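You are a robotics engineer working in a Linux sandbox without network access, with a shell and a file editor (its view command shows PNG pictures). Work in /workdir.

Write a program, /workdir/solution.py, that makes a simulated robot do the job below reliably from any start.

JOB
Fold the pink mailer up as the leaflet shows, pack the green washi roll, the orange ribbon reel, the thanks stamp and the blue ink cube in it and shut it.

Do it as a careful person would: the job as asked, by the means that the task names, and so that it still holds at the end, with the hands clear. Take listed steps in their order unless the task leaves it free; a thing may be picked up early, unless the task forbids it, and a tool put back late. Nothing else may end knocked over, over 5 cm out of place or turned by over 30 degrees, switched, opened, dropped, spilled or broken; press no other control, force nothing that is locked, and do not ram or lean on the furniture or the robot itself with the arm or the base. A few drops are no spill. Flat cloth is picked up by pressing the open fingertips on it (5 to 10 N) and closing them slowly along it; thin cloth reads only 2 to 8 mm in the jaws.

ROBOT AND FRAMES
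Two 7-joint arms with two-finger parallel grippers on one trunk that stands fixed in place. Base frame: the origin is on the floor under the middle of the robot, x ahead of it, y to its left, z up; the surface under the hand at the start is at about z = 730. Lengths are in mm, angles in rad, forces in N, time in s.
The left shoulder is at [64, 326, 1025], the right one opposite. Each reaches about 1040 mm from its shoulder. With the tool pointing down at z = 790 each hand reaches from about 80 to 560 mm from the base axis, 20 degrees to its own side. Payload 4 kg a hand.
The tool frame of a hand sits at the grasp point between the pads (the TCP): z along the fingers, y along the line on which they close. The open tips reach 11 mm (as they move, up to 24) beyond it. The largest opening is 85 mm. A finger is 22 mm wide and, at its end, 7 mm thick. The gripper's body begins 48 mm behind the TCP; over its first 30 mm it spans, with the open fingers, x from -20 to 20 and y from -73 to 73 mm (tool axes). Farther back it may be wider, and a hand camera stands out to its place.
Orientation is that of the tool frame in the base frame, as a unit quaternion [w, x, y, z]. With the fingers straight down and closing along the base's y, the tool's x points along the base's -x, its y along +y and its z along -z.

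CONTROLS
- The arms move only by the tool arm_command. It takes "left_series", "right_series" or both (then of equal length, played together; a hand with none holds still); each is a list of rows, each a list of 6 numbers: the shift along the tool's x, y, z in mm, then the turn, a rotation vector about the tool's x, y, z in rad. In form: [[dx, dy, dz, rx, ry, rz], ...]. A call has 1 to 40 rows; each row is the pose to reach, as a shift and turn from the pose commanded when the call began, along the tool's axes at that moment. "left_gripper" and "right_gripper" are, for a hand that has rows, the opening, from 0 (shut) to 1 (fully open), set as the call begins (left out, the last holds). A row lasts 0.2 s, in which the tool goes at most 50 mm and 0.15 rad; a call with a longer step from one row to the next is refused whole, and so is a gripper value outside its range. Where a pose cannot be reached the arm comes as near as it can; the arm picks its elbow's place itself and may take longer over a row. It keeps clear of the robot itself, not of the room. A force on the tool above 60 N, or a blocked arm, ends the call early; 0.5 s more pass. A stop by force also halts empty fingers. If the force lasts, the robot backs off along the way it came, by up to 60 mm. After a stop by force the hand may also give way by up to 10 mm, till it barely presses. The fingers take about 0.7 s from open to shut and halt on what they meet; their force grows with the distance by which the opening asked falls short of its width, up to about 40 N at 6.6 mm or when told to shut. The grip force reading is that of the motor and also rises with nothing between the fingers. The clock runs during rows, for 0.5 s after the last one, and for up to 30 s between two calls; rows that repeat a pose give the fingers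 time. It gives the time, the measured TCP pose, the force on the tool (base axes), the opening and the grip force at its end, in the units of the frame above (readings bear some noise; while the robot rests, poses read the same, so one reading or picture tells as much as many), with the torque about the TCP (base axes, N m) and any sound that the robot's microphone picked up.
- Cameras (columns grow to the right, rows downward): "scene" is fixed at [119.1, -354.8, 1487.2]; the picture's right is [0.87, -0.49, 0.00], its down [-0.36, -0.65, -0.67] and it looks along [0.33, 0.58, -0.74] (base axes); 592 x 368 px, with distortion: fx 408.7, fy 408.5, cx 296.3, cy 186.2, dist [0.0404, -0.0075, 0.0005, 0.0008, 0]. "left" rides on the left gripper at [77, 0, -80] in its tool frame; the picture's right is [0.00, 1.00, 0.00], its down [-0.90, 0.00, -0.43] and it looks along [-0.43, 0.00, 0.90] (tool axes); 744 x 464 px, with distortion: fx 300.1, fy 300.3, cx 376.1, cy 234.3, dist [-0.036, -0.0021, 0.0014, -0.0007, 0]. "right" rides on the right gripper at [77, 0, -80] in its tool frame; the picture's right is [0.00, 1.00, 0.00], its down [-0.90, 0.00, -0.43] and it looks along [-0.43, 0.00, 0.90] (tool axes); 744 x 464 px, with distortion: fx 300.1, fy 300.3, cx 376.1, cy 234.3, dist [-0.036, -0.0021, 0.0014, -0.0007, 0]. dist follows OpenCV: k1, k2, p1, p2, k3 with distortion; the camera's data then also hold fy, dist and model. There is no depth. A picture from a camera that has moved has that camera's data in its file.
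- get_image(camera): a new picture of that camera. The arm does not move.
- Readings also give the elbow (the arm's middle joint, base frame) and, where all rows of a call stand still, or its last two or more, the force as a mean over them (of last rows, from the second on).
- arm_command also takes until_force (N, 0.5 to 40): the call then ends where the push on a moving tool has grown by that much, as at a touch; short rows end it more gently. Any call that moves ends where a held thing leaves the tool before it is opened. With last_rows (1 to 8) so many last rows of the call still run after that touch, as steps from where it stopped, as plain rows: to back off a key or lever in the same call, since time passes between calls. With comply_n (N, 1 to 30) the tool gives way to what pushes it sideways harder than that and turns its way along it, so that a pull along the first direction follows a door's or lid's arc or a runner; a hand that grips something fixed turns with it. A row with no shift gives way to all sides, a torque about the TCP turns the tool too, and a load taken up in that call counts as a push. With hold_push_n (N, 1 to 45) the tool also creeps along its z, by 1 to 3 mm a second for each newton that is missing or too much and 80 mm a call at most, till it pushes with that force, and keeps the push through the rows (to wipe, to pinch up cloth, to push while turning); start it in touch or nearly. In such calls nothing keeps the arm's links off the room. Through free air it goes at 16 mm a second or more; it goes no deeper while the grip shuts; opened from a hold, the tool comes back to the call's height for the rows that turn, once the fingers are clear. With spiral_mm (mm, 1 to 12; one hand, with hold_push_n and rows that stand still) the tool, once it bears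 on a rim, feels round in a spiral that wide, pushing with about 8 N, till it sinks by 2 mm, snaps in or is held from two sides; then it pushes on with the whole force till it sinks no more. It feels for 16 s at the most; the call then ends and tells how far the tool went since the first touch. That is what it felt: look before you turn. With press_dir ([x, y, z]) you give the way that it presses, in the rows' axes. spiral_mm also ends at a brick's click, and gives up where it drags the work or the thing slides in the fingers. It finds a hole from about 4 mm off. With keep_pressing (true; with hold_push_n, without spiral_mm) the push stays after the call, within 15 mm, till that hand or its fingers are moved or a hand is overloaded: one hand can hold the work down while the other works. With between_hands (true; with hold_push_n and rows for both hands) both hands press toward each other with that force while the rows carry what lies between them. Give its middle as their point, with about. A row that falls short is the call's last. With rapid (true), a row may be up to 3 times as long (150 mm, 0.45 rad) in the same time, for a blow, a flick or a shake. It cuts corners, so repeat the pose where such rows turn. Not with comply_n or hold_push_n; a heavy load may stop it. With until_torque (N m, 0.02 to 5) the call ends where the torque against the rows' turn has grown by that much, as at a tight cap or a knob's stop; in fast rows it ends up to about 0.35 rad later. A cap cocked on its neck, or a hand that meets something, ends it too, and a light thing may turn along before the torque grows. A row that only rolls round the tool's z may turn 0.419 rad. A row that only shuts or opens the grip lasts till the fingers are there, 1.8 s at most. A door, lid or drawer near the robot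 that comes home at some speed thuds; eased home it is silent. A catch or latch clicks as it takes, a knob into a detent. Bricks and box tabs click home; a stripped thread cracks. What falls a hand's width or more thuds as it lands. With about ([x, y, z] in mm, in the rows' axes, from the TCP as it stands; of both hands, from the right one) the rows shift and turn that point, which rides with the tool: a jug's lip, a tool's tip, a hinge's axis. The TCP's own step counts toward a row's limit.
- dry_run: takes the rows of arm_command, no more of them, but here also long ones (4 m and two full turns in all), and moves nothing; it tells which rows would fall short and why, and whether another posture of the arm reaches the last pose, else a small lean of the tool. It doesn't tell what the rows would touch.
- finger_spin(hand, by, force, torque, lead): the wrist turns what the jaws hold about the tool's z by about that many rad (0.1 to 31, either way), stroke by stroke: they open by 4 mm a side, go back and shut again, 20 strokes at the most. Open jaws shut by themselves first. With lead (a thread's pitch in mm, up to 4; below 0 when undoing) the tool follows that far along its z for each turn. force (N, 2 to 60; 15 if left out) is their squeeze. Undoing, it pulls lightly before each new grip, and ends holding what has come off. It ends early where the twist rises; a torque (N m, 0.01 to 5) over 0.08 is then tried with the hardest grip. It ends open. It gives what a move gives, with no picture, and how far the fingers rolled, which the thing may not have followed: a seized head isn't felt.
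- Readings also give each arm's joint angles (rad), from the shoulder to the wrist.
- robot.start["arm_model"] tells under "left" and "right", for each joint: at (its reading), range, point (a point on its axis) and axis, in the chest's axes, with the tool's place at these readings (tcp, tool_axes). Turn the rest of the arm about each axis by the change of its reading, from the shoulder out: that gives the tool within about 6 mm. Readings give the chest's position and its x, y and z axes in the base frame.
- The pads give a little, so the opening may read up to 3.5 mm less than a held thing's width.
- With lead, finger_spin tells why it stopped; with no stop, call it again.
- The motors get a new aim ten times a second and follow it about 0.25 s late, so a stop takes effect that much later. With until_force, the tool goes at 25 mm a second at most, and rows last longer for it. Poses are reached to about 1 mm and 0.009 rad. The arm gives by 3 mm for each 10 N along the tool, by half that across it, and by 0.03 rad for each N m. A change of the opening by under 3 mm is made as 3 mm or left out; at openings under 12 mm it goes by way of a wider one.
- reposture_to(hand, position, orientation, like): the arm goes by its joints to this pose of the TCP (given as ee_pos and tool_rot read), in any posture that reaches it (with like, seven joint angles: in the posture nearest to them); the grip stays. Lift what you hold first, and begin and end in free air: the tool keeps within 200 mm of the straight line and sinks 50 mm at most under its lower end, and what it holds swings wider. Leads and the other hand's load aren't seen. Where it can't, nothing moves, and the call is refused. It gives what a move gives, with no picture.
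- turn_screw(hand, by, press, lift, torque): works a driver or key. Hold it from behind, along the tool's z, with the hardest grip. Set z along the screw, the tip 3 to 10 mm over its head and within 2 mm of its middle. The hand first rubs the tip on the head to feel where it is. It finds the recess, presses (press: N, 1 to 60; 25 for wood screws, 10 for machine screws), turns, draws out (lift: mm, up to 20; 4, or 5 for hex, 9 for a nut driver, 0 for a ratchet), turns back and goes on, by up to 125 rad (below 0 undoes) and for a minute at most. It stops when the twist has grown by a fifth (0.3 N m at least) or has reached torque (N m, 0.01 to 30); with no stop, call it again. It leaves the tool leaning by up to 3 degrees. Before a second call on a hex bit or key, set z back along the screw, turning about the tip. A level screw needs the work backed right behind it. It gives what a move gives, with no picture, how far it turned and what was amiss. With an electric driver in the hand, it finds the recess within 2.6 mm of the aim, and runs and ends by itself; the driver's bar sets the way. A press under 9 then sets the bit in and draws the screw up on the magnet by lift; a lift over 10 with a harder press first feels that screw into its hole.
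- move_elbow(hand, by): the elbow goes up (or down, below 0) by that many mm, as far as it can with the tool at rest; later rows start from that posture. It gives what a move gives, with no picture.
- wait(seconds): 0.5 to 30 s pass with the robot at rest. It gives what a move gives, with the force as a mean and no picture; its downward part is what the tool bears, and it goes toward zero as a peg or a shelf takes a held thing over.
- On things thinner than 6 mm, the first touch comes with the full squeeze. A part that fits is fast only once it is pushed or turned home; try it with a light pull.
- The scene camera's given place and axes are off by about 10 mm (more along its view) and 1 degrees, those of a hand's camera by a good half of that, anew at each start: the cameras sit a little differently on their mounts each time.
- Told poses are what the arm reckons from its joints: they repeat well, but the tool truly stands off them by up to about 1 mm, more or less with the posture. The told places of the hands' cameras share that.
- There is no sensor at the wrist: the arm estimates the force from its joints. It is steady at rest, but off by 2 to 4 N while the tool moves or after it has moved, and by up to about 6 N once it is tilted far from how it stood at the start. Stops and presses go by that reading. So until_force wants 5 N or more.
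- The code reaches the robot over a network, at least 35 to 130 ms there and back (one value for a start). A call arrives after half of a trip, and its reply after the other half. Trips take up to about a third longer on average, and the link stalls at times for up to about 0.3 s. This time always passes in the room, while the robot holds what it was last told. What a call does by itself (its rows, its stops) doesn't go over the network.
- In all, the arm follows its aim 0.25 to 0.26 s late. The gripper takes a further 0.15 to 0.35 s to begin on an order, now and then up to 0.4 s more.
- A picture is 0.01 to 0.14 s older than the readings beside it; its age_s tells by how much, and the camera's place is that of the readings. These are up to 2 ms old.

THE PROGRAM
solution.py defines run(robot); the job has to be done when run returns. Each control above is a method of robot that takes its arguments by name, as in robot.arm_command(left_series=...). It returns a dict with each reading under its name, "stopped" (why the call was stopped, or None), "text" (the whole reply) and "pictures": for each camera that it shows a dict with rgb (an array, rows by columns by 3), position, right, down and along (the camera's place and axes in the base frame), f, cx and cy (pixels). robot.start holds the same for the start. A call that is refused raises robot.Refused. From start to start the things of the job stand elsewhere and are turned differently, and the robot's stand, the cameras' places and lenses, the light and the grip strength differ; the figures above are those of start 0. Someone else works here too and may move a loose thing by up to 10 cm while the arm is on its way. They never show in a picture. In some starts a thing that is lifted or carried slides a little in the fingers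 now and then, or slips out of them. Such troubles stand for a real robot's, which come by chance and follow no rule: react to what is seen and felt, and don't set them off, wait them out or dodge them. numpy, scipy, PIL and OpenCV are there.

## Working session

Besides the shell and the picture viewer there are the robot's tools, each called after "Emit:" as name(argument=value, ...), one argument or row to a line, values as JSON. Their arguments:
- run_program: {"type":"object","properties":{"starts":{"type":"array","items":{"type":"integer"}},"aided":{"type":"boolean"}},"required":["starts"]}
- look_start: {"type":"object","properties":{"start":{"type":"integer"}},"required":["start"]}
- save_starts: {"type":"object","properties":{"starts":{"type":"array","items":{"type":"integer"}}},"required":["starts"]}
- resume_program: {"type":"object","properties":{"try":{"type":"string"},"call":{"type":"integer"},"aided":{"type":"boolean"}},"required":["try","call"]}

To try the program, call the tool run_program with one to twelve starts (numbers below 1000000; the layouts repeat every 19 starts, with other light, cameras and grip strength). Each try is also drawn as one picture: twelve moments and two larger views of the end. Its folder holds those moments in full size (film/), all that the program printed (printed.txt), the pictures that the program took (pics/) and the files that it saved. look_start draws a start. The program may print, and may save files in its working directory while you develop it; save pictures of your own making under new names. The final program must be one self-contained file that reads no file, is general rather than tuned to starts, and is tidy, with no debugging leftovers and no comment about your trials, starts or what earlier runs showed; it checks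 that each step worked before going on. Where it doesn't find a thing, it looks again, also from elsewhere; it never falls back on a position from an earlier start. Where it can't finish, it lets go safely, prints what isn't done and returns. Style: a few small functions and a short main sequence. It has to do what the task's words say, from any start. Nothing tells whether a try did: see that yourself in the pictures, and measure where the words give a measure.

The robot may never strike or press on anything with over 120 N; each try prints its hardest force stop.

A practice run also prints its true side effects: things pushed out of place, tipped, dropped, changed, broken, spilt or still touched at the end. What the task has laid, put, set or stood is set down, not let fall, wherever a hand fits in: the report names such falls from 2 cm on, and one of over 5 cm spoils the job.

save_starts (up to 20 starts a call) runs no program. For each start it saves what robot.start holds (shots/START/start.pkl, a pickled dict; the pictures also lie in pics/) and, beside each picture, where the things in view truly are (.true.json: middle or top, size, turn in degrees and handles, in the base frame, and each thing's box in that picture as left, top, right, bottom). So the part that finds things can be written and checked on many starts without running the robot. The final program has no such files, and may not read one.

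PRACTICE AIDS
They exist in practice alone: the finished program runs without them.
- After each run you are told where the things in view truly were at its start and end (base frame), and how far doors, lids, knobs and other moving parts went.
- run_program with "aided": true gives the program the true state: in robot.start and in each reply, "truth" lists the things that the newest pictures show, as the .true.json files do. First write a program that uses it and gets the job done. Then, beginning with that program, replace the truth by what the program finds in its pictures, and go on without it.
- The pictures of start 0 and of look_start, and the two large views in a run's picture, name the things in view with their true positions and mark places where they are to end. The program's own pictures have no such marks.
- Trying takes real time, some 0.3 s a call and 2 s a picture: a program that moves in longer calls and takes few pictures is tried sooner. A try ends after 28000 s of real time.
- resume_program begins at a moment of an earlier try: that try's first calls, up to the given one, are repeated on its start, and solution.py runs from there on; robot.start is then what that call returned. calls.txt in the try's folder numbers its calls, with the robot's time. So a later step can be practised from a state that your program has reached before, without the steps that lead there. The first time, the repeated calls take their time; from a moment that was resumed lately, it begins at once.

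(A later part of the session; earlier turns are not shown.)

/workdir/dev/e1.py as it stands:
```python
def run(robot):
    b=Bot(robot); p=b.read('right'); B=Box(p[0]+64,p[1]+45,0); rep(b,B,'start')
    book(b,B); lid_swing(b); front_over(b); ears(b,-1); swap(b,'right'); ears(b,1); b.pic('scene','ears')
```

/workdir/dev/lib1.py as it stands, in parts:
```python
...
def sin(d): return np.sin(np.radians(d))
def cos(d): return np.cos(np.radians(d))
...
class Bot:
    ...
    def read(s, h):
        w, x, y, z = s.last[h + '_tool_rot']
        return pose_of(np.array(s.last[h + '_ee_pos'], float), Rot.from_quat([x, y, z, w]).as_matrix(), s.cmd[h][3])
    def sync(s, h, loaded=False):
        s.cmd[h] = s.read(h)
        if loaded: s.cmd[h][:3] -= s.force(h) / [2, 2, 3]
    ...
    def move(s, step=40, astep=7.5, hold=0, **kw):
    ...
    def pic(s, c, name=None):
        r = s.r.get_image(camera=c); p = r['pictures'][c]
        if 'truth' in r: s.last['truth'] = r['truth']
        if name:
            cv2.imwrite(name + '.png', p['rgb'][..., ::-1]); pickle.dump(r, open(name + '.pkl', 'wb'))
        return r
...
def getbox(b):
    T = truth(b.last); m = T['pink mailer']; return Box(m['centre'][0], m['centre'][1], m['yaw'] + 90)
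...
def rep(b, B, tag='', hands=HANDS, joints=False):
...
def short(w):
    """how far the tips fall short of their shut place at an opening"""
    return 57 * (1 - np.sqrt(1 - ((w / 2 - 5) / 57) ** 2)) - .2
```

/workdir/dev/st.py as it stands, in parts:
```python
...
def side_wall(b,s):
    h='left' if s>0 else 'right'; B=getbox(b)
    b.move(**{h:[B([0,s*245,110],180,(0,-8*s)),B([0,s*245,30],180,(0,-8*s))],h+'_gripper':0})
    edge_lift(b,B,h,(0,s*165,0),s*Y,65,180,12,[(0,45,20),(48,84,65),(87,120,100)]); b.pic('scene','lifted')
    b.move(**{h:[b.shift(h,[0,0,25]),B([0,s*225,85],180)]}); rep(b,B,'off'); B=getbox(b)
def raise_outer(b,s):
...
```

```bash
cd /workdir; cat dev/lib1.py; echo ------; cat dev/st.py; echo ------; cat dev/e1.py
```

```text
import numpy as np, cv2, pickle
from scipy.spatial.transform import Rotation as Rot
np.set_printoptions(precision=1, suppress=True, linewidth=200)
X, Y, Z = np.eye(3)
TIP = 24.0
HANDS = ('left', 'right')
DOWN = np.diag([-1.0, 1, -1])
def rot(axis, deg): return Rot.from_rotvec(np.array(axis, float) * np.radians(deg)).as_matrix()
def sin(d): return np.sin(np.radians(d))
def cos(d): return np.cos(np.radians(d))
def axes(pose):
    """pose = tip x, y, z, camera heading, lean toward x, lean toward y (deg)"""
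    return rot([-pose[5], pose[4], 0], 1) @ rot(Z, pose[3] - 180) @ DOWN
def tcp(pose): return pose[:3] - TIP * axes(pose)[:, 2]
def pose_of(p, R, near):
    up = -R[:, 2]; s = np.hypot(up[0], up[1])
    lean = up[:2] / max(s, 1e-9) * np.degrees(np.arctan2(s, up[2]))
    cam = rot([-lean[1], lean[0], 0], -1) @ R[:, 0]
    head = np.degrees(np.arctan2(cam[1], cam[0]))
    return np.r_[p + TIP * R[:, 2], near + (head - near + 180) % 360 - 180, lean]
class Box:
    def __init__(s, x, y, yaw): s.o = np.array([x, y, 730.]); s.yaw = yaw; s.R = rot(Z, yaw)
    def __call__(s, p, head, lean=(0, 0), off=(0, 0, 0)):
        pose = np.r_[s.o + s.R @ np.array(p, float), head + s.yaw, s.R[:2, :2] @ np.array(lean, float)]
        pose[:3] -= axes(pose) @ np.array(off, float)
        return pose
    def touch(s, p, push, head, lean=(0, 0)):
        """pose in which the shut fingertips reach the plane through p that faces the push"""
        push = np.array(push, float); x, y, _ = np.abs(push @ axes([0, 0, 0, head, *lean]))
        return s(np.array(p, float) - push * (11 * x + 6.5 * y), head, lean)
    def turned(s, pose, point, axis, deg):
        Q = rot(s.R @ axis, deg); c = s.o + s.R @ np.array(point, float)
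        return pose_of(c + Q @ (tcp(pose) - c), Q @ axes(pose), pose[3])
    def inv(s, p): return s.R.T @ (np.array(p, float) - s.o)
class Bot:
    def __init__(s, robot):
        s.r = robot; s.last = robot.start; s.cmd = {}; s.unsure = set()
        for h in HANDS:
            s.cmd[h] = np.array([0, 0, 0, (90 - 50 * s.last[h + '_joint angles'][6] if h == 'left' else 40 + 50 * s.last[h + '_joint angles'][6]), 0, 0]); s.sync(h)
    def read(s, h):
        w, x, y, z = s.last[h + '_tool_rot']
        return pose_of(np.array(s.last[h + '_ee_pos'], float), Rot.from_quat([x, y, z, w]).as_matrix(), s.cmd[h][3])
    def sync(s, h, loaded=False):
        s.cmd[h] = s.read(h)
        if loaded: s.cmd[h][:3] -= s.force(h) / [2, 2, 3]
    def force(s, h): return np.array(s.last[h + '_ft_force'], float)
    def posture(s, h, pose, like):
        x, y, z, w = Rot.from_matrix(axes(pose)).as_quat()
        s.last = s.r.reposture_to(hand=h, position=tcp(pose).tolist(), orientation=[w, x, y, z], like=like)
        s.cmd[h] = pose; s.sync(h)
    def move(s, step=40, astep=7.5, hold=0, **kw):
        way = {h: np.atleast_2d(np.array(kw.pop(h), float)) for h in HANDS if h in kw}
        rows = {h: [s.cmd[h]] for h in way}
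        for k in range(max(len(w) for w in way.values())):
            ends = {h: (rows[h][-1], w[min(k, len(w) - 1)]) for h, w in way.items()}
            n = 1
            for a, b in ends.values():
                turn = np.linalg.norm(b[4:] - a[4:]); roll = abs(b[3] - a[3])
                n = max(n, (np.linalg.norm(b[:3] - a[:3]) + .42 * turn) / step, np.hypot(turn, roll) / astep)
            n = int(np.ceil(n - 1e-6))
            for h, (a, b) in ends.items(): rows[h] += [a + (b - a) * i / n for i in range(1, n + 1)]
        for h in way: rows[h] = rows[h][1:] + [rows[h][-1]] * hold
        for i0 in range(0, len(next(iter(rows.values()))), 40):
            a = dict(kw)
            for h in way:
                p0, R0 = tcp(s.cmd[h]), axes(s.cmd[h])
                a[h + '_series'] = [np.r_[R0.T @ (tcp(q) - p0), Rot.from_matrix(R0.T @ axes(q)).as_rotvec()].tolist() for q in rows[h][i0:i0 + 40]]
                if 'press_dir' in kw: a['press_dir'] = (R0.T @ kw['press_dir']).tolist()
            s.last = s.r.arm_command(**a)
            for h in way: s.cmd[h] = rows[h][i0:i0 + 40][-1]
            extra = [l for l in s.last['text'].split('\n') if not l.startswith(('left_', 'right_', 'chest', 'clock', 'stops so far')) and 'joints allow' not in l]
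            if extra: print('  TEXT', extra)
            if s.last['stopped'] or 'out of reach' in s.last['text']:
                print('STOPPED', s.last['stopped'])
                for h in (HANDS if 'measured one' in s.last['text'] else way): s.sync(h, True); s.unsure.add(h)
                return False
        for h in way:
            if 'hold_push_n' in kw: s.sync(h, True); s.unsure.add(h)
            elif h in s.unsure and np.linalg.norm(s.force(h)) < 6: s.sync(h); s.unsure.discard(h)
        return True
    def shift(s, h, d): return s.cmd[h] + np.r_[d, 0, 0, 0]
    def pic(s, c, name=None):
        r = s.r.get_image(camera=c); p = r['pictures'][c]
        if 'truth' in r: s.last['truth'] = r['truth']
        if name:
            cv2.imwrite(name + '.png', p['rgb'][..., ::-1]); pickle.dump(r, open(name + '.pkl', 'wb'))
        return r
def truth(r): return {t['name'].replace('pink mailer ', ''): t for t in r['truth']}
def getbox(b):
    T = truth(b.last); m = T['pink mailer']; return Box(m['centre'][0], m['centre'][1], m['yaw'] + 90)
SH = {'front wall': 'F', 'back wall': 'B', 'lid': 'lid', 'tuck flap': 'tuck', 'left front ear': 'LFe', 'left back ear': 'LBe', 'right front ear': 'RFe', 'right back ear': 'RBe', 'left outer wall': 'Lo', 'left wall top': 'Lt', 'left inner wall': 'Li', 'right outer wall': 'Ro', 'right wall top': 'Rt', 'right inner wall': 'Ri', 'left lid wing': 'Lw', 'right lid wing': 'Rw'}
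def ang(b, k): return truth(b.last)[[n for n in SH if SH[n] == k][0]]['now']
_prev = {}
def rep(b, B, tag='', hands=HANDS, joints=False):
    f = lambda v: ','.join(f'{x:.0f}' for x in v)
    r = b.last; t = truth(r); s = f"[{tag}] t={r['clock']:.0f} "
    for h in hands:
        q = b.read(h)
        s += f"{h[0]}:({f(B.inv(q[:3]))}) e({f(B.R.T @ (q[:3] - b.cmd[h][:3]))}) F({f(B.R.T @ b.force(h))}) "
        if r[h + '_gripper_width'] > 2: s += f"w{r[h + '_gripper_width']:.0f} "
        if joints: s += f"q{np.array(r[h + '_joint angles'])} "
    if 'pink mailer' in t: m = t['pink mailer']; s += f"| box({f(B.inv(m['centre']))}) y{m['yaw'] + 90 - B.yaw:.0f} t{m['tilt']} "
    for n in SH:
        if n in t and abs(t[n]['now'] - _prev.get(n, 0)) > 0.7: s += f"{SH[n]}={t[n]['now']:.0f} "; _prev[n] = t[n]['now']
    print(s)
_log = open('log.txt', 'w')
def print(*a):
    _log.write(' '.join(str(x) for x in a) + '\n'); _log.flush()
def press(b, h, n=25, back=0.6):
    """hold the blank down; the push is turned a little toward the leaning hand so that it does not shove"""
    lean = b.cmd[h][4:] * back
    b.move(**{h: b.cmd[h]}, hold=5, hold_push_n=n, keep_pressing=True, press_dir=rot([lean[1], -lean[0], 0], 1) @ -Z)
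def release(b, h, up=30):
    b.move(**{h: b.shift(h, up * Z)})
def short(w):
    """how far the tips fall short of their shut place at an opening"""
    return 57 * (1 - np.sqrt(1 - ((w / 2 - 5) / 57) ** 2)) - .2
------
def hold(b,B,h,p,head,lean,n=28,back=0.2,high=150):
    b.move(**{h:[B([p[0],p[1],high],head,lean),B([p[0],p[1],30],head,lean),B([p[0],p[1],10],head,lean)],h+'_gripper':0})
    press(b,h,n,back)
def edge_lift(b,B,h,hinge,out,r,head,push,top):
    """out: unit vector from the hinge to the free edge"""
    hinge=np.array(hinge,float); out=np.array(out,float); lean=-8*out[:2]
    P=lambda d,z:B.touch(hinge+out*d+z*Z,-out,head,lean)
    b.move(**{h:[P(r+8,15),P(r+8,3),P(r+8,-.7),P(r,-.7),P(r-4,-.7),P(r-8,-.7),P(r-8,-4)]})
    b.move(**{h:b.cmd[h]},hold=5,hold_push_n=push,press_dir=B.R@-out); rep(b,B,'pushed')
    b.cmd[h]=P(r,-4)
    for t0,t1,d in top:
        b.move(**{h:[P(r*cos(t),r*sin(t)) for t in np.arange(t0,t1+1,3)]},hold_push_n=push,press_dir=B.R@(-out*cos(d)-Z*sin(d))); rep(b,B,f'lift{t1}',[h])
        p=b.cmd[h]; b.cmd[h]=P(r*cos(t1),r*sin(t1))
    b.cmd[h]=p
def front_wall(b):
    B=getbox(b)
    b.posture('left',np.array([450,330,980,45,0,0.]),[0,.4,0,1.5,0,1.3,1.0])
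    if b.cmd['right'][3]<0: b.posture('right',np.array([420,-150,980,120,0,0.]),[0,.4,0,1.5,0,1.3,1.5])
    H=lambda z:np.r_[B([36,-10,z],0)[:3],30,10,28]
    b.move(left=[H(100),H(10)],right=[B([-142,-30,120],90,(8,0)),B([-142,-30,30],90,(8,0))],left_gripper=0,right_gripper=0)
    press(b,'left',28,0); rep(b,B,'held')
    edge_lift(b,B,'right',(-64,-30,0),-X,62.5,90,17,[(0,57,20)])
    b.move(right=[b.shift('right',B.R@[-8,0,12]),b.shift('right',B.R@[-70,0,20])],step=20); rep(b,B,'off')
    B=getbox(b); t0=ang(b,'F')
    if t0<12: raise SystemExit
    P=lambda u,z:B.touch([u,-45,z],X,90,(-5,0))
    b.move(right=[P(-64-62.5*cos(t0)-16,max(62.5*sin(t0)-20,3))]+[P(-66-62.5*cos(t),max(62.5*sin(t)-20,3)) for t in np.arange(t0,91,7)]+[P(-63-42*cos(t),42*sin(t)) for t in range(100,131,10)]); rep(b,B,'over')
    b.move(right=[P(-60,45),P(-100,45),P(-95,100)]); release(b,'left',120); rep(b,B,'rest')
def G(B,z,u=-64): return B([u,-45,z],90,(0,-30))
def drag(b):
    B=getbox(b); t0=ang(b,'F')
    C=Box(max(B.o[0]-65,350),305,0)
    u=-64-35*cos(t0)
    b.move(right=[G(B,95,u),G(B,20,u)],right_gripper=0.7,left=[C([118,-10,190],0,(25,25))]); 
    b.move(right=G(B,20,u),right_gripper=0,hold=3); rep(b,B,'grip')
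    if ang(b,'F')<80: raise SystemExit
    b.move(right=[G(Box(C.o[0],C.o[1],B.yaw),20.5),G(C,20.5)],step=20,astep=4); rep(b,C,'dragged')
    return C
def book(b,B):
    hold(b,B,'left',(116,-10),0,(20,25),high=100); rep(b,B,'held')
    def A(t):
        c=np.array([64-128*cos(t),0,128*sin(t)]); q=B.turned(G(B,20.5),[-64,0,0],Y,t*.22); q[:3]+=B.R@(c-[-64,0,0]); return q
    b.move(right=[A(t) for t in range(10,91,10)]+[A(t) for t in (80,68,56,44)]); rep(b,B,'back')
    b.move(left=[b.shift('left',25*Z),B([140,120,110],0,(15,30)),B([120,200,200],30,(10,30))]); rep(b,B,'free')
    C=Box(410,305,0)
    b.move(right=[A(t) for t in (33,22,11,0)]+[G(C,20.5)]); rep(b,C,'laid')
    b.move(right=b.cmd['right'],right_gripper=0.7,hold=2); rep(b,C,'let go')
def lid_swing(b,top=152):
    B=getbox(b); t0=ang(b,'B')
    H=lambda z:B([0,-200,z],90,(0,-28),off=(0,0,-short(60)))
    def S(t,back=0,up=0):
        r=np.interp(t,[90,150],[222,150]); lean=(np.interp(t,[30,90],[-8,0]),15)
        if t<=90: return B.touch([64+244*cos(t)+2+back,-20,244*sin(t)-25+up],-X,180,lean)
        return B.touch([64+r*cos(t)+2*sin(t),-20,r*sin(t)-2*cos(t)+up],-X,180,lean)
    b.move(right=[G(B,110),H(110),H(30),H(12)],left=[S(t0,-70,90),S(t0,24,55),S(t0,24)])
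    press(b,'right',25,0.2); rep(b,B,'held',joints=True)
    for ts in (np.arange(t0,91,9),(99,108,117),(126,135),(144,top)):
        b.move(left=[S(t) for t in ts]); rep(b,B,f'swing{ts[-1]}')
    b.pic('scene','swing')
    b.move(left=[S(t) for t in (150,138,126,114,102,90,80,70)]+[S(70,15,80)]); rep(b,B,'rest')
def base_hold(b,B,h,u=20):
    s=1 if h=='left' else -1
    hold(b,B,h,(u,14*s),180,(-10,22*s),25,high=130); rep(b,B,'held')
def front_over(b,top=165):
    B=getbox(b); t0=ang(b,'F')
    def P(t,back=0):
        if t<=90: return B.touch([-66-62.5*cos(t)-back,-45,max(62.5*sin(t)-20,3)],X,180,(-5,-20))
        return B.touch([-64-45*cos(t)-1.5*sin(t),-45,45*sin(t)+1.5-1.5*cos(t)],X,180,(-5,-20))
    release(b,'right',100)
    b.move(left=[B([100,20,290],180,(-5,20)),B([0,20,290],180,(-10,22)),B([10,14,150],180,(-10,22))],right=B([-130,-100,110],180,(-5,-20)),right_gripper=0)
    B=getbox(b); base_hold(b,B,'left')
    b.move(right=[P(t0,15)+[0,0,50,0,0,0],P(t0,15)]+[P(t) for t in np.arange(t0,131,10)]); rep(b,B,'over')
    b.move(right=[P(t) for t in (140,150,160,top)]); rep(b,B,'over')
    b.move(right=[P(t) for t in (155,140,125,110,95,80,65)]+[P(65)+[0,0,60,0,0,0]]); rep(b,B,'rest')
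def ears(b,s):
    B=getbox(b); h='left' if s>0 else 'right'
    for e in (-1,1):
        def E(f,t=28,r=44):
            d=np.array([-e*sin(f),s*cos(f),0]); n=np.array([-e*cos(f),-s*sin(f),0])
            lean=(np.interp(f,[20,80,140],[0,-10,-16]) if e>0 else 0,s*np.interp(f,[20,130],[46 if e>0 else 25,20]))
            return B.touch(np.array([e*64,s*95,t])+r*d-1.5*n,n,180,lean)
        start=E(0); start[:3]+=B.R@[e*45,0,0]
        out=start.copy(); out[:3]+=B.R@[0,s*(70 if e>0 else 20),60]
        b.move(**{h:[out,start]}); rep(b,B,'behind',[h])
        b.move(**{h:[E(-15)]+[E(f) for f in range(0,151,15)]}); rep(b,B,f'ear{s}{e}',[h])
        b.move(**{h:[E(120),E(90),E(60),B([e*10,s*190,100],180,(0,s*30))]}); rep(b,B,'rest',[])
def swap(b,h):
    """hand h takes over the holding"""
    o='left' if h=='right' else 'right'; s=1 if o=='left' else -1; B=getbox(b)
    b.move(**{o:[b.shift(o,[0,0,110]),B([-30,s*170,130],180,(-5,s*22))]})
    base_hold(b,getbox(b),h,5)
def side_wall(b,s):
    h='left' if s>0 else 'right'; B=getbox(b)
    b.move(**{h:[B([0,s*245,110],180,(0,-8*s)),B([0,s*245,30],180,(0,-8*s))],h+'_gripper':0})
    edge_lift(b,B,h,(0,s*165,0),s*Y,65,180,12,[(0,45,20),(48,84,65),(87,120,100)]); b.pic('scene','lifted')
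    b.move(**{h:[b.shift(h,[0,0,25]),B([0,s*225,85],180)]}); rep(b,B,'off'); B=getbox(b)
def raise_outer(b,s):
    h='left' if s>0 else 'right'; B=getbox(b); K='L' if s>0 else 'R'
    al=ang(b,K+'i')+ang(b,K+'t')
    def G(o,a,r=38):
        return B([0,s*(98+70*cos(o)+r*cos(o+a)),1.5+70*sin(o)+r*sin(o+a)],180,(0,s*(90-o-a)))
    b.move(**{h:[G(0,al,90),G(0,al)],h+'_gripper':.5}); rep(b,B,'at',[h])
    b.move(**{h:G(0,al),h+'_gripper':0},hold=3); rep(b,B,'pinch',[h])
    b.move(**{h:[G(o,al+(55-al)*min(o/30,1)) for o in range(6,55,6)]}); rep(b,B,'lift',joints=True)
    b.move(**{h:[G(o,60) for o in (44,34,24)]}); rep(b,B,'down',[h])
    b.move(**{h:b.cmd[h],h+'_gripper':.5},hold=2); rep(b,B,'let go',[h])
    b.move(**{h:G(24,60,90)}); rep(b,B,'rest',[h])
def funnel(b,s):
    h='left' if s>0 else 'right'; B=getbox(b)
    def Q(v,z,lam,w): return B([0,s*(v-w/2*cos(lam)),z+w/2*sin(lam)],180,(0,s*lam),off=(0,0,-short(w)))
    O=lambda t,r=52:(98+r*cos(t)+2*sin(t),r*sin(t)-2*cos(t))
    b.move(**{h:[Q(230,100,35,85),Q(215,45,45,85),Q(185,16,48,85)],h+'_gripper':1}); rep(b,B,'ready',joints=True)
    b.move(**{h:Q(*O(18),50,85)},step=15); rep(b,B,'under',[h])
    b.move(**{h:[Q(*O(t),50,85) for t in range(26,99,8)]}); rep(b,B,'o98',[h])
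    b.move(**{h:[Q(*O(80),50,85),Q(*O(60),50,85),Q(*O(48),50,85),Q(*O(48,130),50,85)]}); rep(b,B,'rest',[h])
    b.move(**{h:Q(*O(48,115),50,44),h+'_gripper':44/85},hold=2)
    for t,r in ((52,75),(62,60),(75,56),(90,52)):
        b.move(**{h:Q(*O(t,r),50,44)},step=15); rep(b,B,f'o{t}',[h])
    b.pic('scene','o90')
    for q in ((100,40,30),(100,32,15),(100,26,3)):
        b.move(**{h:Q(*q,44)},step=12,astep=4); rep(b,B,f'f{q}',[h])
        if q[1] in (40,): b.pic('scene',f'f{q[1]}')
    for w in (32,20): b.move(**{h:Q(100,24,0,w),h+'_gripper':w/85},hold=2); rep(b,B,f'w{w}',[h])
    b.move(**{h:Q(99.5,24,0,10),h+'_gripper':0},hold=3); rep(b,B,'squeeze',[h]); b.pic('scene','squeeze')
    b.move(**{h:b.cmd[h],h+'_gripper':.4},hold=3); rep(b,B,'open',[h])
    b.move(**{h:b.shift(h,100*Z)}); rep(b,B,'up',[h]); b.pic('scene','side')
------
def run(robot):
    b=Bot(robot); p=b.read('right'); B=Box(p[0]+64,p[1]+45,0); rep(b,B,'start')
    book(b,B); lid_swing(b); front_over(b); ears(b,-1); swap(b,'right'); ears(b,1); b.pic('scene','ears')
```

```bash
cd /workdir; cat dev/geo.py; cat tmp/c1.py; cat dev/p.sh; ls runs; tail -5 runs/027_start0/calls.txt; ls runs/027_start0
```

```text
import numpy as np, sys, os, builtins
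_d=os.getcwd(); os.chdir('/tmp'); sys.path.insert(0,'/workdir/dev')
from lib1 import *
os.chdir(_d); print=builtins.print
def sym(pts): return pts+[(u,-v) for u,v in pts[::-1]]
def blank():
    P={'base':(None,None,None,sym([(-64,98),(64,98)])),
       'F':('base',(-64,0),Y,sym([(-126.5,95),(-64,95)])),
       'B':('base',(64,0),-Y,sym([(64,95),(127,95)])),
       'lid':('B',(127,0),-Y,sym([(127,88),(252,88)])),
       'tuck':('lid',(252,0),-Y,sym([(252,83),(296,83),(308,70)]))}
    for k,s in (('L',1),('R',-1)):
        m=lambda pts:[(u,s*v) for u,v in pts]
        ear=[(66,95),(124,95),(122,132),(110,155),(66,155)]
        P[k+'Fe']=('F',(0,s*95),s*X,m([(-u,v) for u,v in ear])); P[k+'Be']=('B',(0,s*95),s*X,m(ear))
        P[k+'o']=('base',(0,s*98),s*X,m([(-65,98),(65,98),(65,161),(-65,161)]))
        P[k+'t']=(k+'o',(0,s*161),s*X,m([(-61,161),(61,161),(61,168),(-61,168)]))
        P[k+'i']=(k+'t',(0,s*168),s*X,m([(-61,168),(61,168),(59,230),(-59,230)]))
        P[k+'w']=('lid',(0,s*87),s*X,m([(131,87),(245,87),(227,142),(185,142),(160,134),(140,115)]))
    return P
PAN=blank()
def frames(A):
    T={'base':(np.eye(3),np.zeros(3))}
    for k,(par,pt,ax,_) in PAN.items():
        if par: 
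            R0,t0=T[par]; R=rot(ax,A.get(k,0)); c=np.r_[pt,1.5]; T[k]=(R0@R,t0+R0@(c-R@c))
    return T
def _samples(poly):
    poly=np.array(poly,np.float32); lo,hi=poly.min(0),poly.max(0)
    g=[(u,v) for u in np.arange(lo[0],hi[0],6) for v in np.arange(lo[1],hi[1],6) if cv2.pointPolygonTest(poly,(float(u),float(v)),False)>0]
    for a,b in zip(poly,np.roll(poly,1,0)): g+=list(np.linspace(a,b,int(np.linalg.norm(a-b)/3)+2))
    return np.c_[np.array(g),np.full(len(g),1.5)]
SAM={k:_samples(v[3]) for k,v in PAN.items()}
def toolboxes(w):
    s=short(max(w,10))*(w>10); h=w/2; bx=[]
    for g in (1,-1):
        def add(n,x,y0,y1,h0,h1): bx.append((n,-x,x,*sorted((g*y0,g*y1)),h0,h1))
        add('tip',11,h,h+6.5,s,s+7); add('fing',11,h,h+12.5,s+7,s+40)
        add('link',14,h+2,h+24,s+40,s+46)
        e=67+6*w/85
        for k in range(6):
            f=(k+1)/6; add('link',17,(h+4)*(1-f),(h+34)*(1-f)+e*f,s+46+(46-s)*k/6,s+46+(46-s)*f)
        add('link',20,0,e,92,104)
    bx+=[('body',-20,20,-30,30,72,104),('body',-38,38,-45,45,104,175),('blk',-55,0,-25,25,104,149),('cam',55,100,-22,22,100,134),('cam',30,60,-15,15,120,149),('mod',35,80,-55,55,174,194),('wrist',-46,46,-46,46,150,380)]
    return bx
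def local(pose,pts):
    q=(pts-pose[:3])@axes(pose); q[:,2]*=-1; return q
def dist(q,b):
    lo=np.array(b[1::2]); hi=np.array(b[2::2]); d=np.maximum(lo-q,q-hi)
    return (np.linalg.norm(np.maximum(d,0),axis=1)+np.minimum(d.max(1),0)).min()
def corners(pose,w,n=2):
    out={}
    for b in toolboxes(w):
        g=np.array(np.meshgrid(*[np.linspace(b[1+2*i],b[2+2*i],n) for i in range(3)])).reshape(3,-1).T*[1,1,-1]
        out.setdefault(b[0],[]).append(pose[:3]+g@axes(pose).T)
    return {k:np.vstack(v) for k,v in out.items()}
def clr(pose,w,A,lim=8,other=None,skip=()):
    """pose in a Box(0,0,0) frame"""
    T=frames(A); res={}
    for k,S in SAM.items():
        if k in skip: continue
        q=local(pose,S@T[k][0].T+T[k][1]+[0,0,730])
        for b in toolboxes(w):
            d=dist(q,b)-1.5
            if d<lim: res[b[0],k]=min(d,res.get((b[0],k),99))
    for n,c in corners(pose,w).items():
        if n not in('tip','fing') and c[:,2].min()-730<30: res[n,'z']=c[:,2].min()-730
    if other:
        for n,c in corners(other[0],other[1],5).items():
            q=local(pose,c)
            for b in toolboxes(w):
                d=dist(q,b)
                if d<15: res[b[0],'o'+n]=min(d,res.get((b[0],'o'+n),99))
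        wd=np.linalg.norm((pose[:3]-333*axes(pose)[:,2])-(other[0][:3]-333*axes(other[0])[:,2]))
        if wd<150: res['wrists','']=wd
    return ' '.join(f'{a}-{b}:{d:.0f}' for (a,b),d in res.items())
def reach(pose,h,xc,yc):
    wr=pose[:3]-333*axes(pose)[:,2]+[xc,yc,0]
    return np.linalg.norm(wr-([64,326,1025] if h=='left' else [61,-332,1025]))
def reaches(pose,h): return '/'.join(f'{reach(pose,h,*c):.0f}' for c in ((350,115),(350,305),(438,250),(400,305)))
B0=Box(0,0,0)
import sys; sys.path.insert(0,'/workdir/dev')
from geo import *
B=B0
R=lambda p,h:f'{reach(p,h,410,305):.0f}'
print('front')
H=B([15,10,3],180,(-8,28)); print(R(H,'left'))
for t in (40,70,90,110,130,150,165,172):
    A=dict(B=88,F=t)
    p=B.touch([-66-62.5*cos(t),-40,max(62.5*sin(t)-20,3)],X,180,(-5,-20)) if t<=90 else B.touch([-64-45*cos(t)-1.5*sin(t),-40,45*sin(t)+1.5-1.5*cos(t)],X,180,(-5,-20))
    print(t,R(p,'right'),clr(p,0,A,other=(H,0)),'| H',clr(H,0,A,skip=('base',)))
print('ears')
for s,h in ((-1,'right'),(1,'left')):
 H=B([5,-s*20,3],180,(-8,-s*28))
 for e in (1,-1):
  for f in (-25,0,20,40,60,80,100,120,140,155):
    def E(f,t=28,r=42):
        d=np.array([-e*sin(f),s*cos(f),0]); n=np.array([-e*cos(f),-s*sin(f),0])
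        lean=(np.interp(f,[20,80],[0,-10]) if e>0 else 0,s*np.interp(f,[20,130],[42 if e>0 else 25,20]))
        return B.touch(np.array([e*64,s*95,t])+r*d-1.5*n,n,180,lean)
    K='L' if s>0 else 'R'
    A={'B':88,'F':88,K+'Be':f if e>0 else 80,K+'Fe':0 if e>0 else f}; p=E(f)
    print(s,e,f,R(p,h),clr(p,0,A,other=(H,0)))
#!/bin/bash
d=$(ls -d /workdir/runs/* | tail -1); echo $d; cut -c1-${2:-300} $d/log.txt | tail -${1:-100}
002_start13
003_start1
004_start16
005_start16
006_start5
007_start5
008_start5
009_start5
010_start5
011_start5
012_start0
012_start17
012_start9
013_start17
014_start9
015_start9
016_start9
017_start9
018_start9
019_start0
019_start9
020_start0
021_start0
022_start0
023_start0
024_start0
025_start0
026_start0
027_start0
45 117.3 s arm_command
46 120.1 s arm_command
47 123.1 s arm_command
48 126.1 s arm_command
49 126.2 s get_image
calls.txt
ears.pkl
ears.png
film
film.png
log.txt
pics
printed.txt
solution.py
swing.pkl
swing.png
```

```bash
cd /workdir; cat runs/027_start0/log.txt | cut -c1-220; ls start0/pics; ls runs/027_start0/film runs/027_start0/pics
```

```text
[start] t=37 l:(117,-9,190) e(0,0,0) F(-2,-0,-0) r:(-64,-45,21) e(0,0,0) F(2,2,2) w3 | box(1,1,2) y0 t0 F=90 
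[held] t=41 l:(117,-9,6) e(-4,-0,9) F(-8,-0,28) r:(-64,-45,21) e(-0,0,-0) F(2,1,3) w3 | box(-0,1,2) y0 t0 
[back] t=44 l:(118,-9,6) e(-3,-0,9) F(-5,-1,27) r:(-25,-46,109) e(-0,-1,0) F(-1,-1,0) w3 | box(19,1,46) y0 t43 F=56 B=42 lid=1 
[free] t=47 l:(115,198,199) e(0,0,0) F(-1,-1,-0) r:(-25,-45,108) e(-1,0,-1) F(0,1,-1) w3 | box(19,1,46) y0 t42 F=58 B=41 
[laid] t=49 l:(71,197,199) e(-0,-0,-0) F(-2,-0,0) r:(-64,-44,21) e(-0,1,1) F(-2,2,4) w3 | box(0,3,2) y1 t0 F=90 B=29 
[let go] t=51 l:(71,197,199) e(0,-0,-0) F(-2,-0,0) r:(-64,-44,21) e(-0,1,0) F(-1,1,0) w60 | box(3,2,1) y1 t0 F=64 
[held] t=60 l:(315,-20,92) e(0,0,0) F(-0,-1,0) q[ 0.3  1.1  1.1  1.1 -1.2  1.4 -2.5] r:(-0,-197,3) e(-2,-1,8) F(-4,-3,25) w61 q[ 0.3  0.9 -0.5  1.8 -0.   0.2  1. ] | box(0,0,2) y0 t0 
[swing82.6] t=63 l:(110,-20,217) e(1,-0,-0) F(0,-1,1) r:(-0,-197,3) e(-2,-1,8) F(-4,-3,25) w61 | box(0,0,2) y1 t0 lid=8 tuck=2 
[swing117] t=64 l:(-8,-21,170) e(1,-1,0) F(-1,1,0) r:(-0,-197,3) e(-2,-1,8) F(-4,-3,25) w61 | box(0,0,2) y1 t0 lid=9 
[swing135] t=66 l:(-41,-20,120) e(1,-0,-0) F(0,-1,0) r:(-0,-197,3) e(-2,-1,8) F(-4,-3,25) w61 | box(0,0,2) y1 t0 lid=16 
[swing152] t=66 l:(-55,-21,72) e(1,-1,0) F(1,-0,2) r:(-0,-197,3) e(-2,-1,8) F(-4,-3,25) w61 | box(0,0,2) y1 t0 B=137 lid=26 RBe=-2 
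[rest] t=71 l:(177,-19,284) e(1,1,-0) F(-0,1,-0) r:(-0,-197,3) e(-2,-1,8) F(-4,-3,25) w61 | box(0,0,2) y1 t0 lid=9 
  TEXT ['stopped in row 3 (right hand): the held thing left the tool; the commanded pose is now the measured one']
STOPPED stopped in row 3 (right hand): the held thing left the tool; the commanded pose is now the measured one
[held] t=81 l:(20,15,4) e(-2,-1,8) F(-5,-1,24) r:(-130,-99,110) e(-1,-0,0) F(0,2,1) | box(0,0,1) y0 t0 B=65 LBe=-1 
[over] t=83 l:(20,15,5) e(-2,-1,8) F(-3,-2,24) r:(-53,-45,41) e(-2,-0,1) F(-6,-0,2) | box(0,0,1) y0 t0 F=122 
  TEXT ['stopped in row 4 (left hand): the force on the tool passed its limit at 60 N (the readings are from after the stop); the commanded pose is now the measured one']
STOPPED stopped in row 4 (left hand): the force on the tool passed its limit at 60 N (the readings are from after the stop); the commanded pose is now the measured one
[over] t=85 l:(21,17,5) e(-1,1,1) F(-2,2,3) r:(-38,-43,34) e(0,1,1) F(0,2,3) | box(6,2,1) y1 t0 F=134 B=63 lid=9 
[rest] t=87 l:(21,17,5) e(-1,0,1) F(-1,1,4) r:(-105,-45,94) e(0,0,0) F(-1,3,0) | box(7,2,1) y1 t0 F=72 LFe=-1 RFe=-1 
[behind] t=89 r:(-121,-139,28) e(0,0,-0) F(-2,1,0) | box(0,0,1) y0 t0 
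[ear-1-1] t=92 r:(-29,-64,28) e(1,0,-0) F(-1,1,0) | box(4,-0,1) y3 t0 F=69 RFe=147 
[rest] t=94 | box(4,-0,1) y3 t0 F=68 RFe=74 
[behind] t=96 r:(122,-139,28) e(1,-0,-0) F(-1,0,-1) | box(4,-0,1) y3 t0 
[ear-11] t=100 r:(31,-64,28) e(1,-0,-0) F(-1,2,1) | box(2,-0,1) y2 t0 B=64 RBe=134 
[rest] t=103 | box(2,-0,1) y2 t0 B=63 RBe=70 
[held] t=110 l:(-33,169,130) e(-1,-2,0) F(0,-1,-1) r:(7,-14,5) e(-2,-3,8) F(-4,-7,25) | box(0,0,1) y0 t0 
[behind] t=112 l:(-122,139,28) e(-1,-0,-0) F(-0,-0,0) | box(0,0,1) y0 t0 
[ear1-1] t=115 l:(-30,64,28) e(-0,-0,0) F(-0,1,0) | box(1,-0,1) y0 t0 F=71 LFe=141 
[rest] t=117 | box(1,1,1) y0 t0 F=70 LFe=71 
[behind] t=120 l:(121,139,27) e(-1,0,-1) F(-1,-0,-1) | box(1,1,1) y0 t0 
[ear11] t=123 l:(29,63,28) e(-1,-0,-0) F(-0,1,-0) | box(1,1,1) y0 t0 B=66 LBe=137 
[rest] t=126 | box(1,1,1) y0 t0 B=64 LBe=69 
000_left.json
000_left.png
000_right.json
000_right.png
000_scene.json
000_scene.png
runs/027_start0/film:
00_34s.png
01_44s.png
02_51s.png
03_63s.png
04_67s.png
05_77s.png
06_83s.png
07_96s.png
08_103s.png
09_115s.png
10_123s.png
11_126s.png

runs/027_start0/pics:
037_scene.json
037_scene.png
070_scene.json
070_scene.png
```

View /workdir/runs/027_start0/film.png

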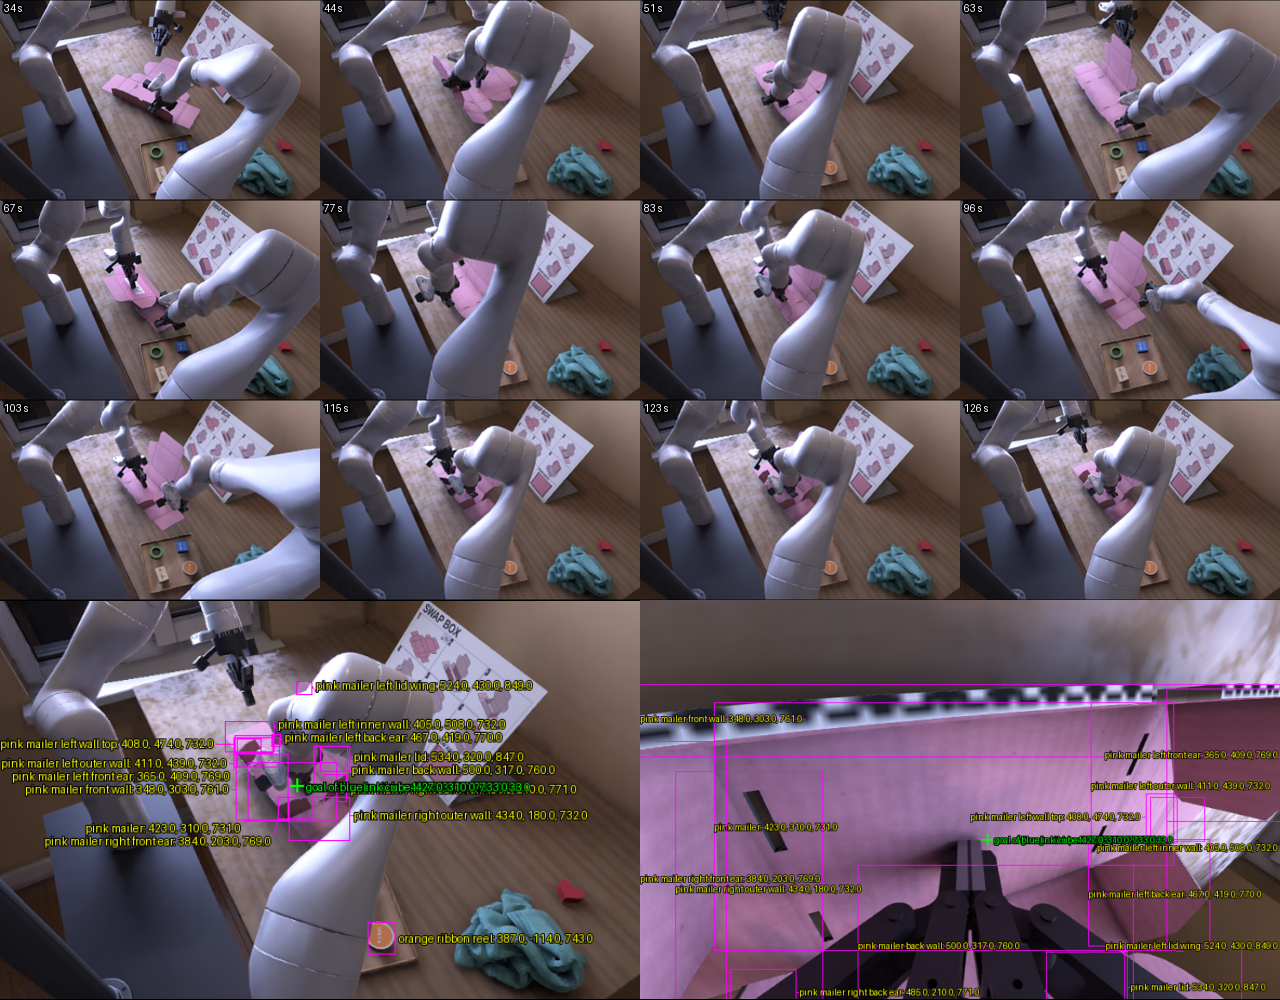

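```bash
cd /workdir; python - <<'E'
import re
s=open('dev/st.py').read()
i=s.index('def funnel')
s=s[:i]+'''def QQ(B,s,u=0):
    def Q(v,z,lam,w): return B([u,s*(v-w/2*cos(lam)),z+w/2*sin(lam)],180,(0,s*lam),off=(0,0,-short(w)))
    return Q
O=lambda t,r=52:(98+r*cos(t)+2*sin(t),r*sin(t)-2*cos(t))
def outer_up(b,s):
    h='left' if s>0 else 'right'; B=getbox(b); Q=QQ(B,s)
    b.move(**{h:[Q(230,100,35,85),Q(215,45,45,85),Q(185,16,48,85)],h+'_gripper':1}); rep(b,B,'ready',joints=True)
    b.move(**{h:Q(*O(18),50,85)},step=15); rep(b,B,'under',[h])
    b.move(**{h:[Q(*O(t),50,85) for t in range(26,99,8)]}); rep(b,B,'o98',[h])
    b.move(**{h:[Q(*O(80),50,85),Q(*O(60),50,85),Q(*O(48),50,85),Q(*O(48,130),50,85)]}); rep(b,B,'rest',[h])
    b.move(**{h:Q(*O(48,115),50,44),h+'_gripper':44/85},hold=2)
def funnel(b,s):
    h='left' if s>0 else 'right'; B=getbox(b); Q=QQ(B,s)
    for t,r in ((52,75),(62,60),(75,56),(90,52)):
        b.move(**{h:Q(*O(t,r),50,44)},step=15); rep(b,B,f'o{t}',[h])
    b.pic('scene','o90')
    for q in ((100,40,30),(100,32,15),(100,26,3)):
        b.move(**{h:Q(*q,44)},step=12,astep=4); rep(b,B,f'f{q}',[h])
    b.pic('scene','wedge'); b.pic('right','wedge_r')
'''
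open('dev/st.py','w').write(s)
open('dev/e1.py','w').write('''def run(robot):
    b=Bot(robot); B=getbox(b); b.sync('right',True); rep(b,B,'start')
    side_wall(b,1); raise_outer(b,1); outer_up(b,1); funnel(b,1)
''')
E
cat dev/lib1.py dev/st.py dev/e1.py > solution.py
```

```text
(no output)
```

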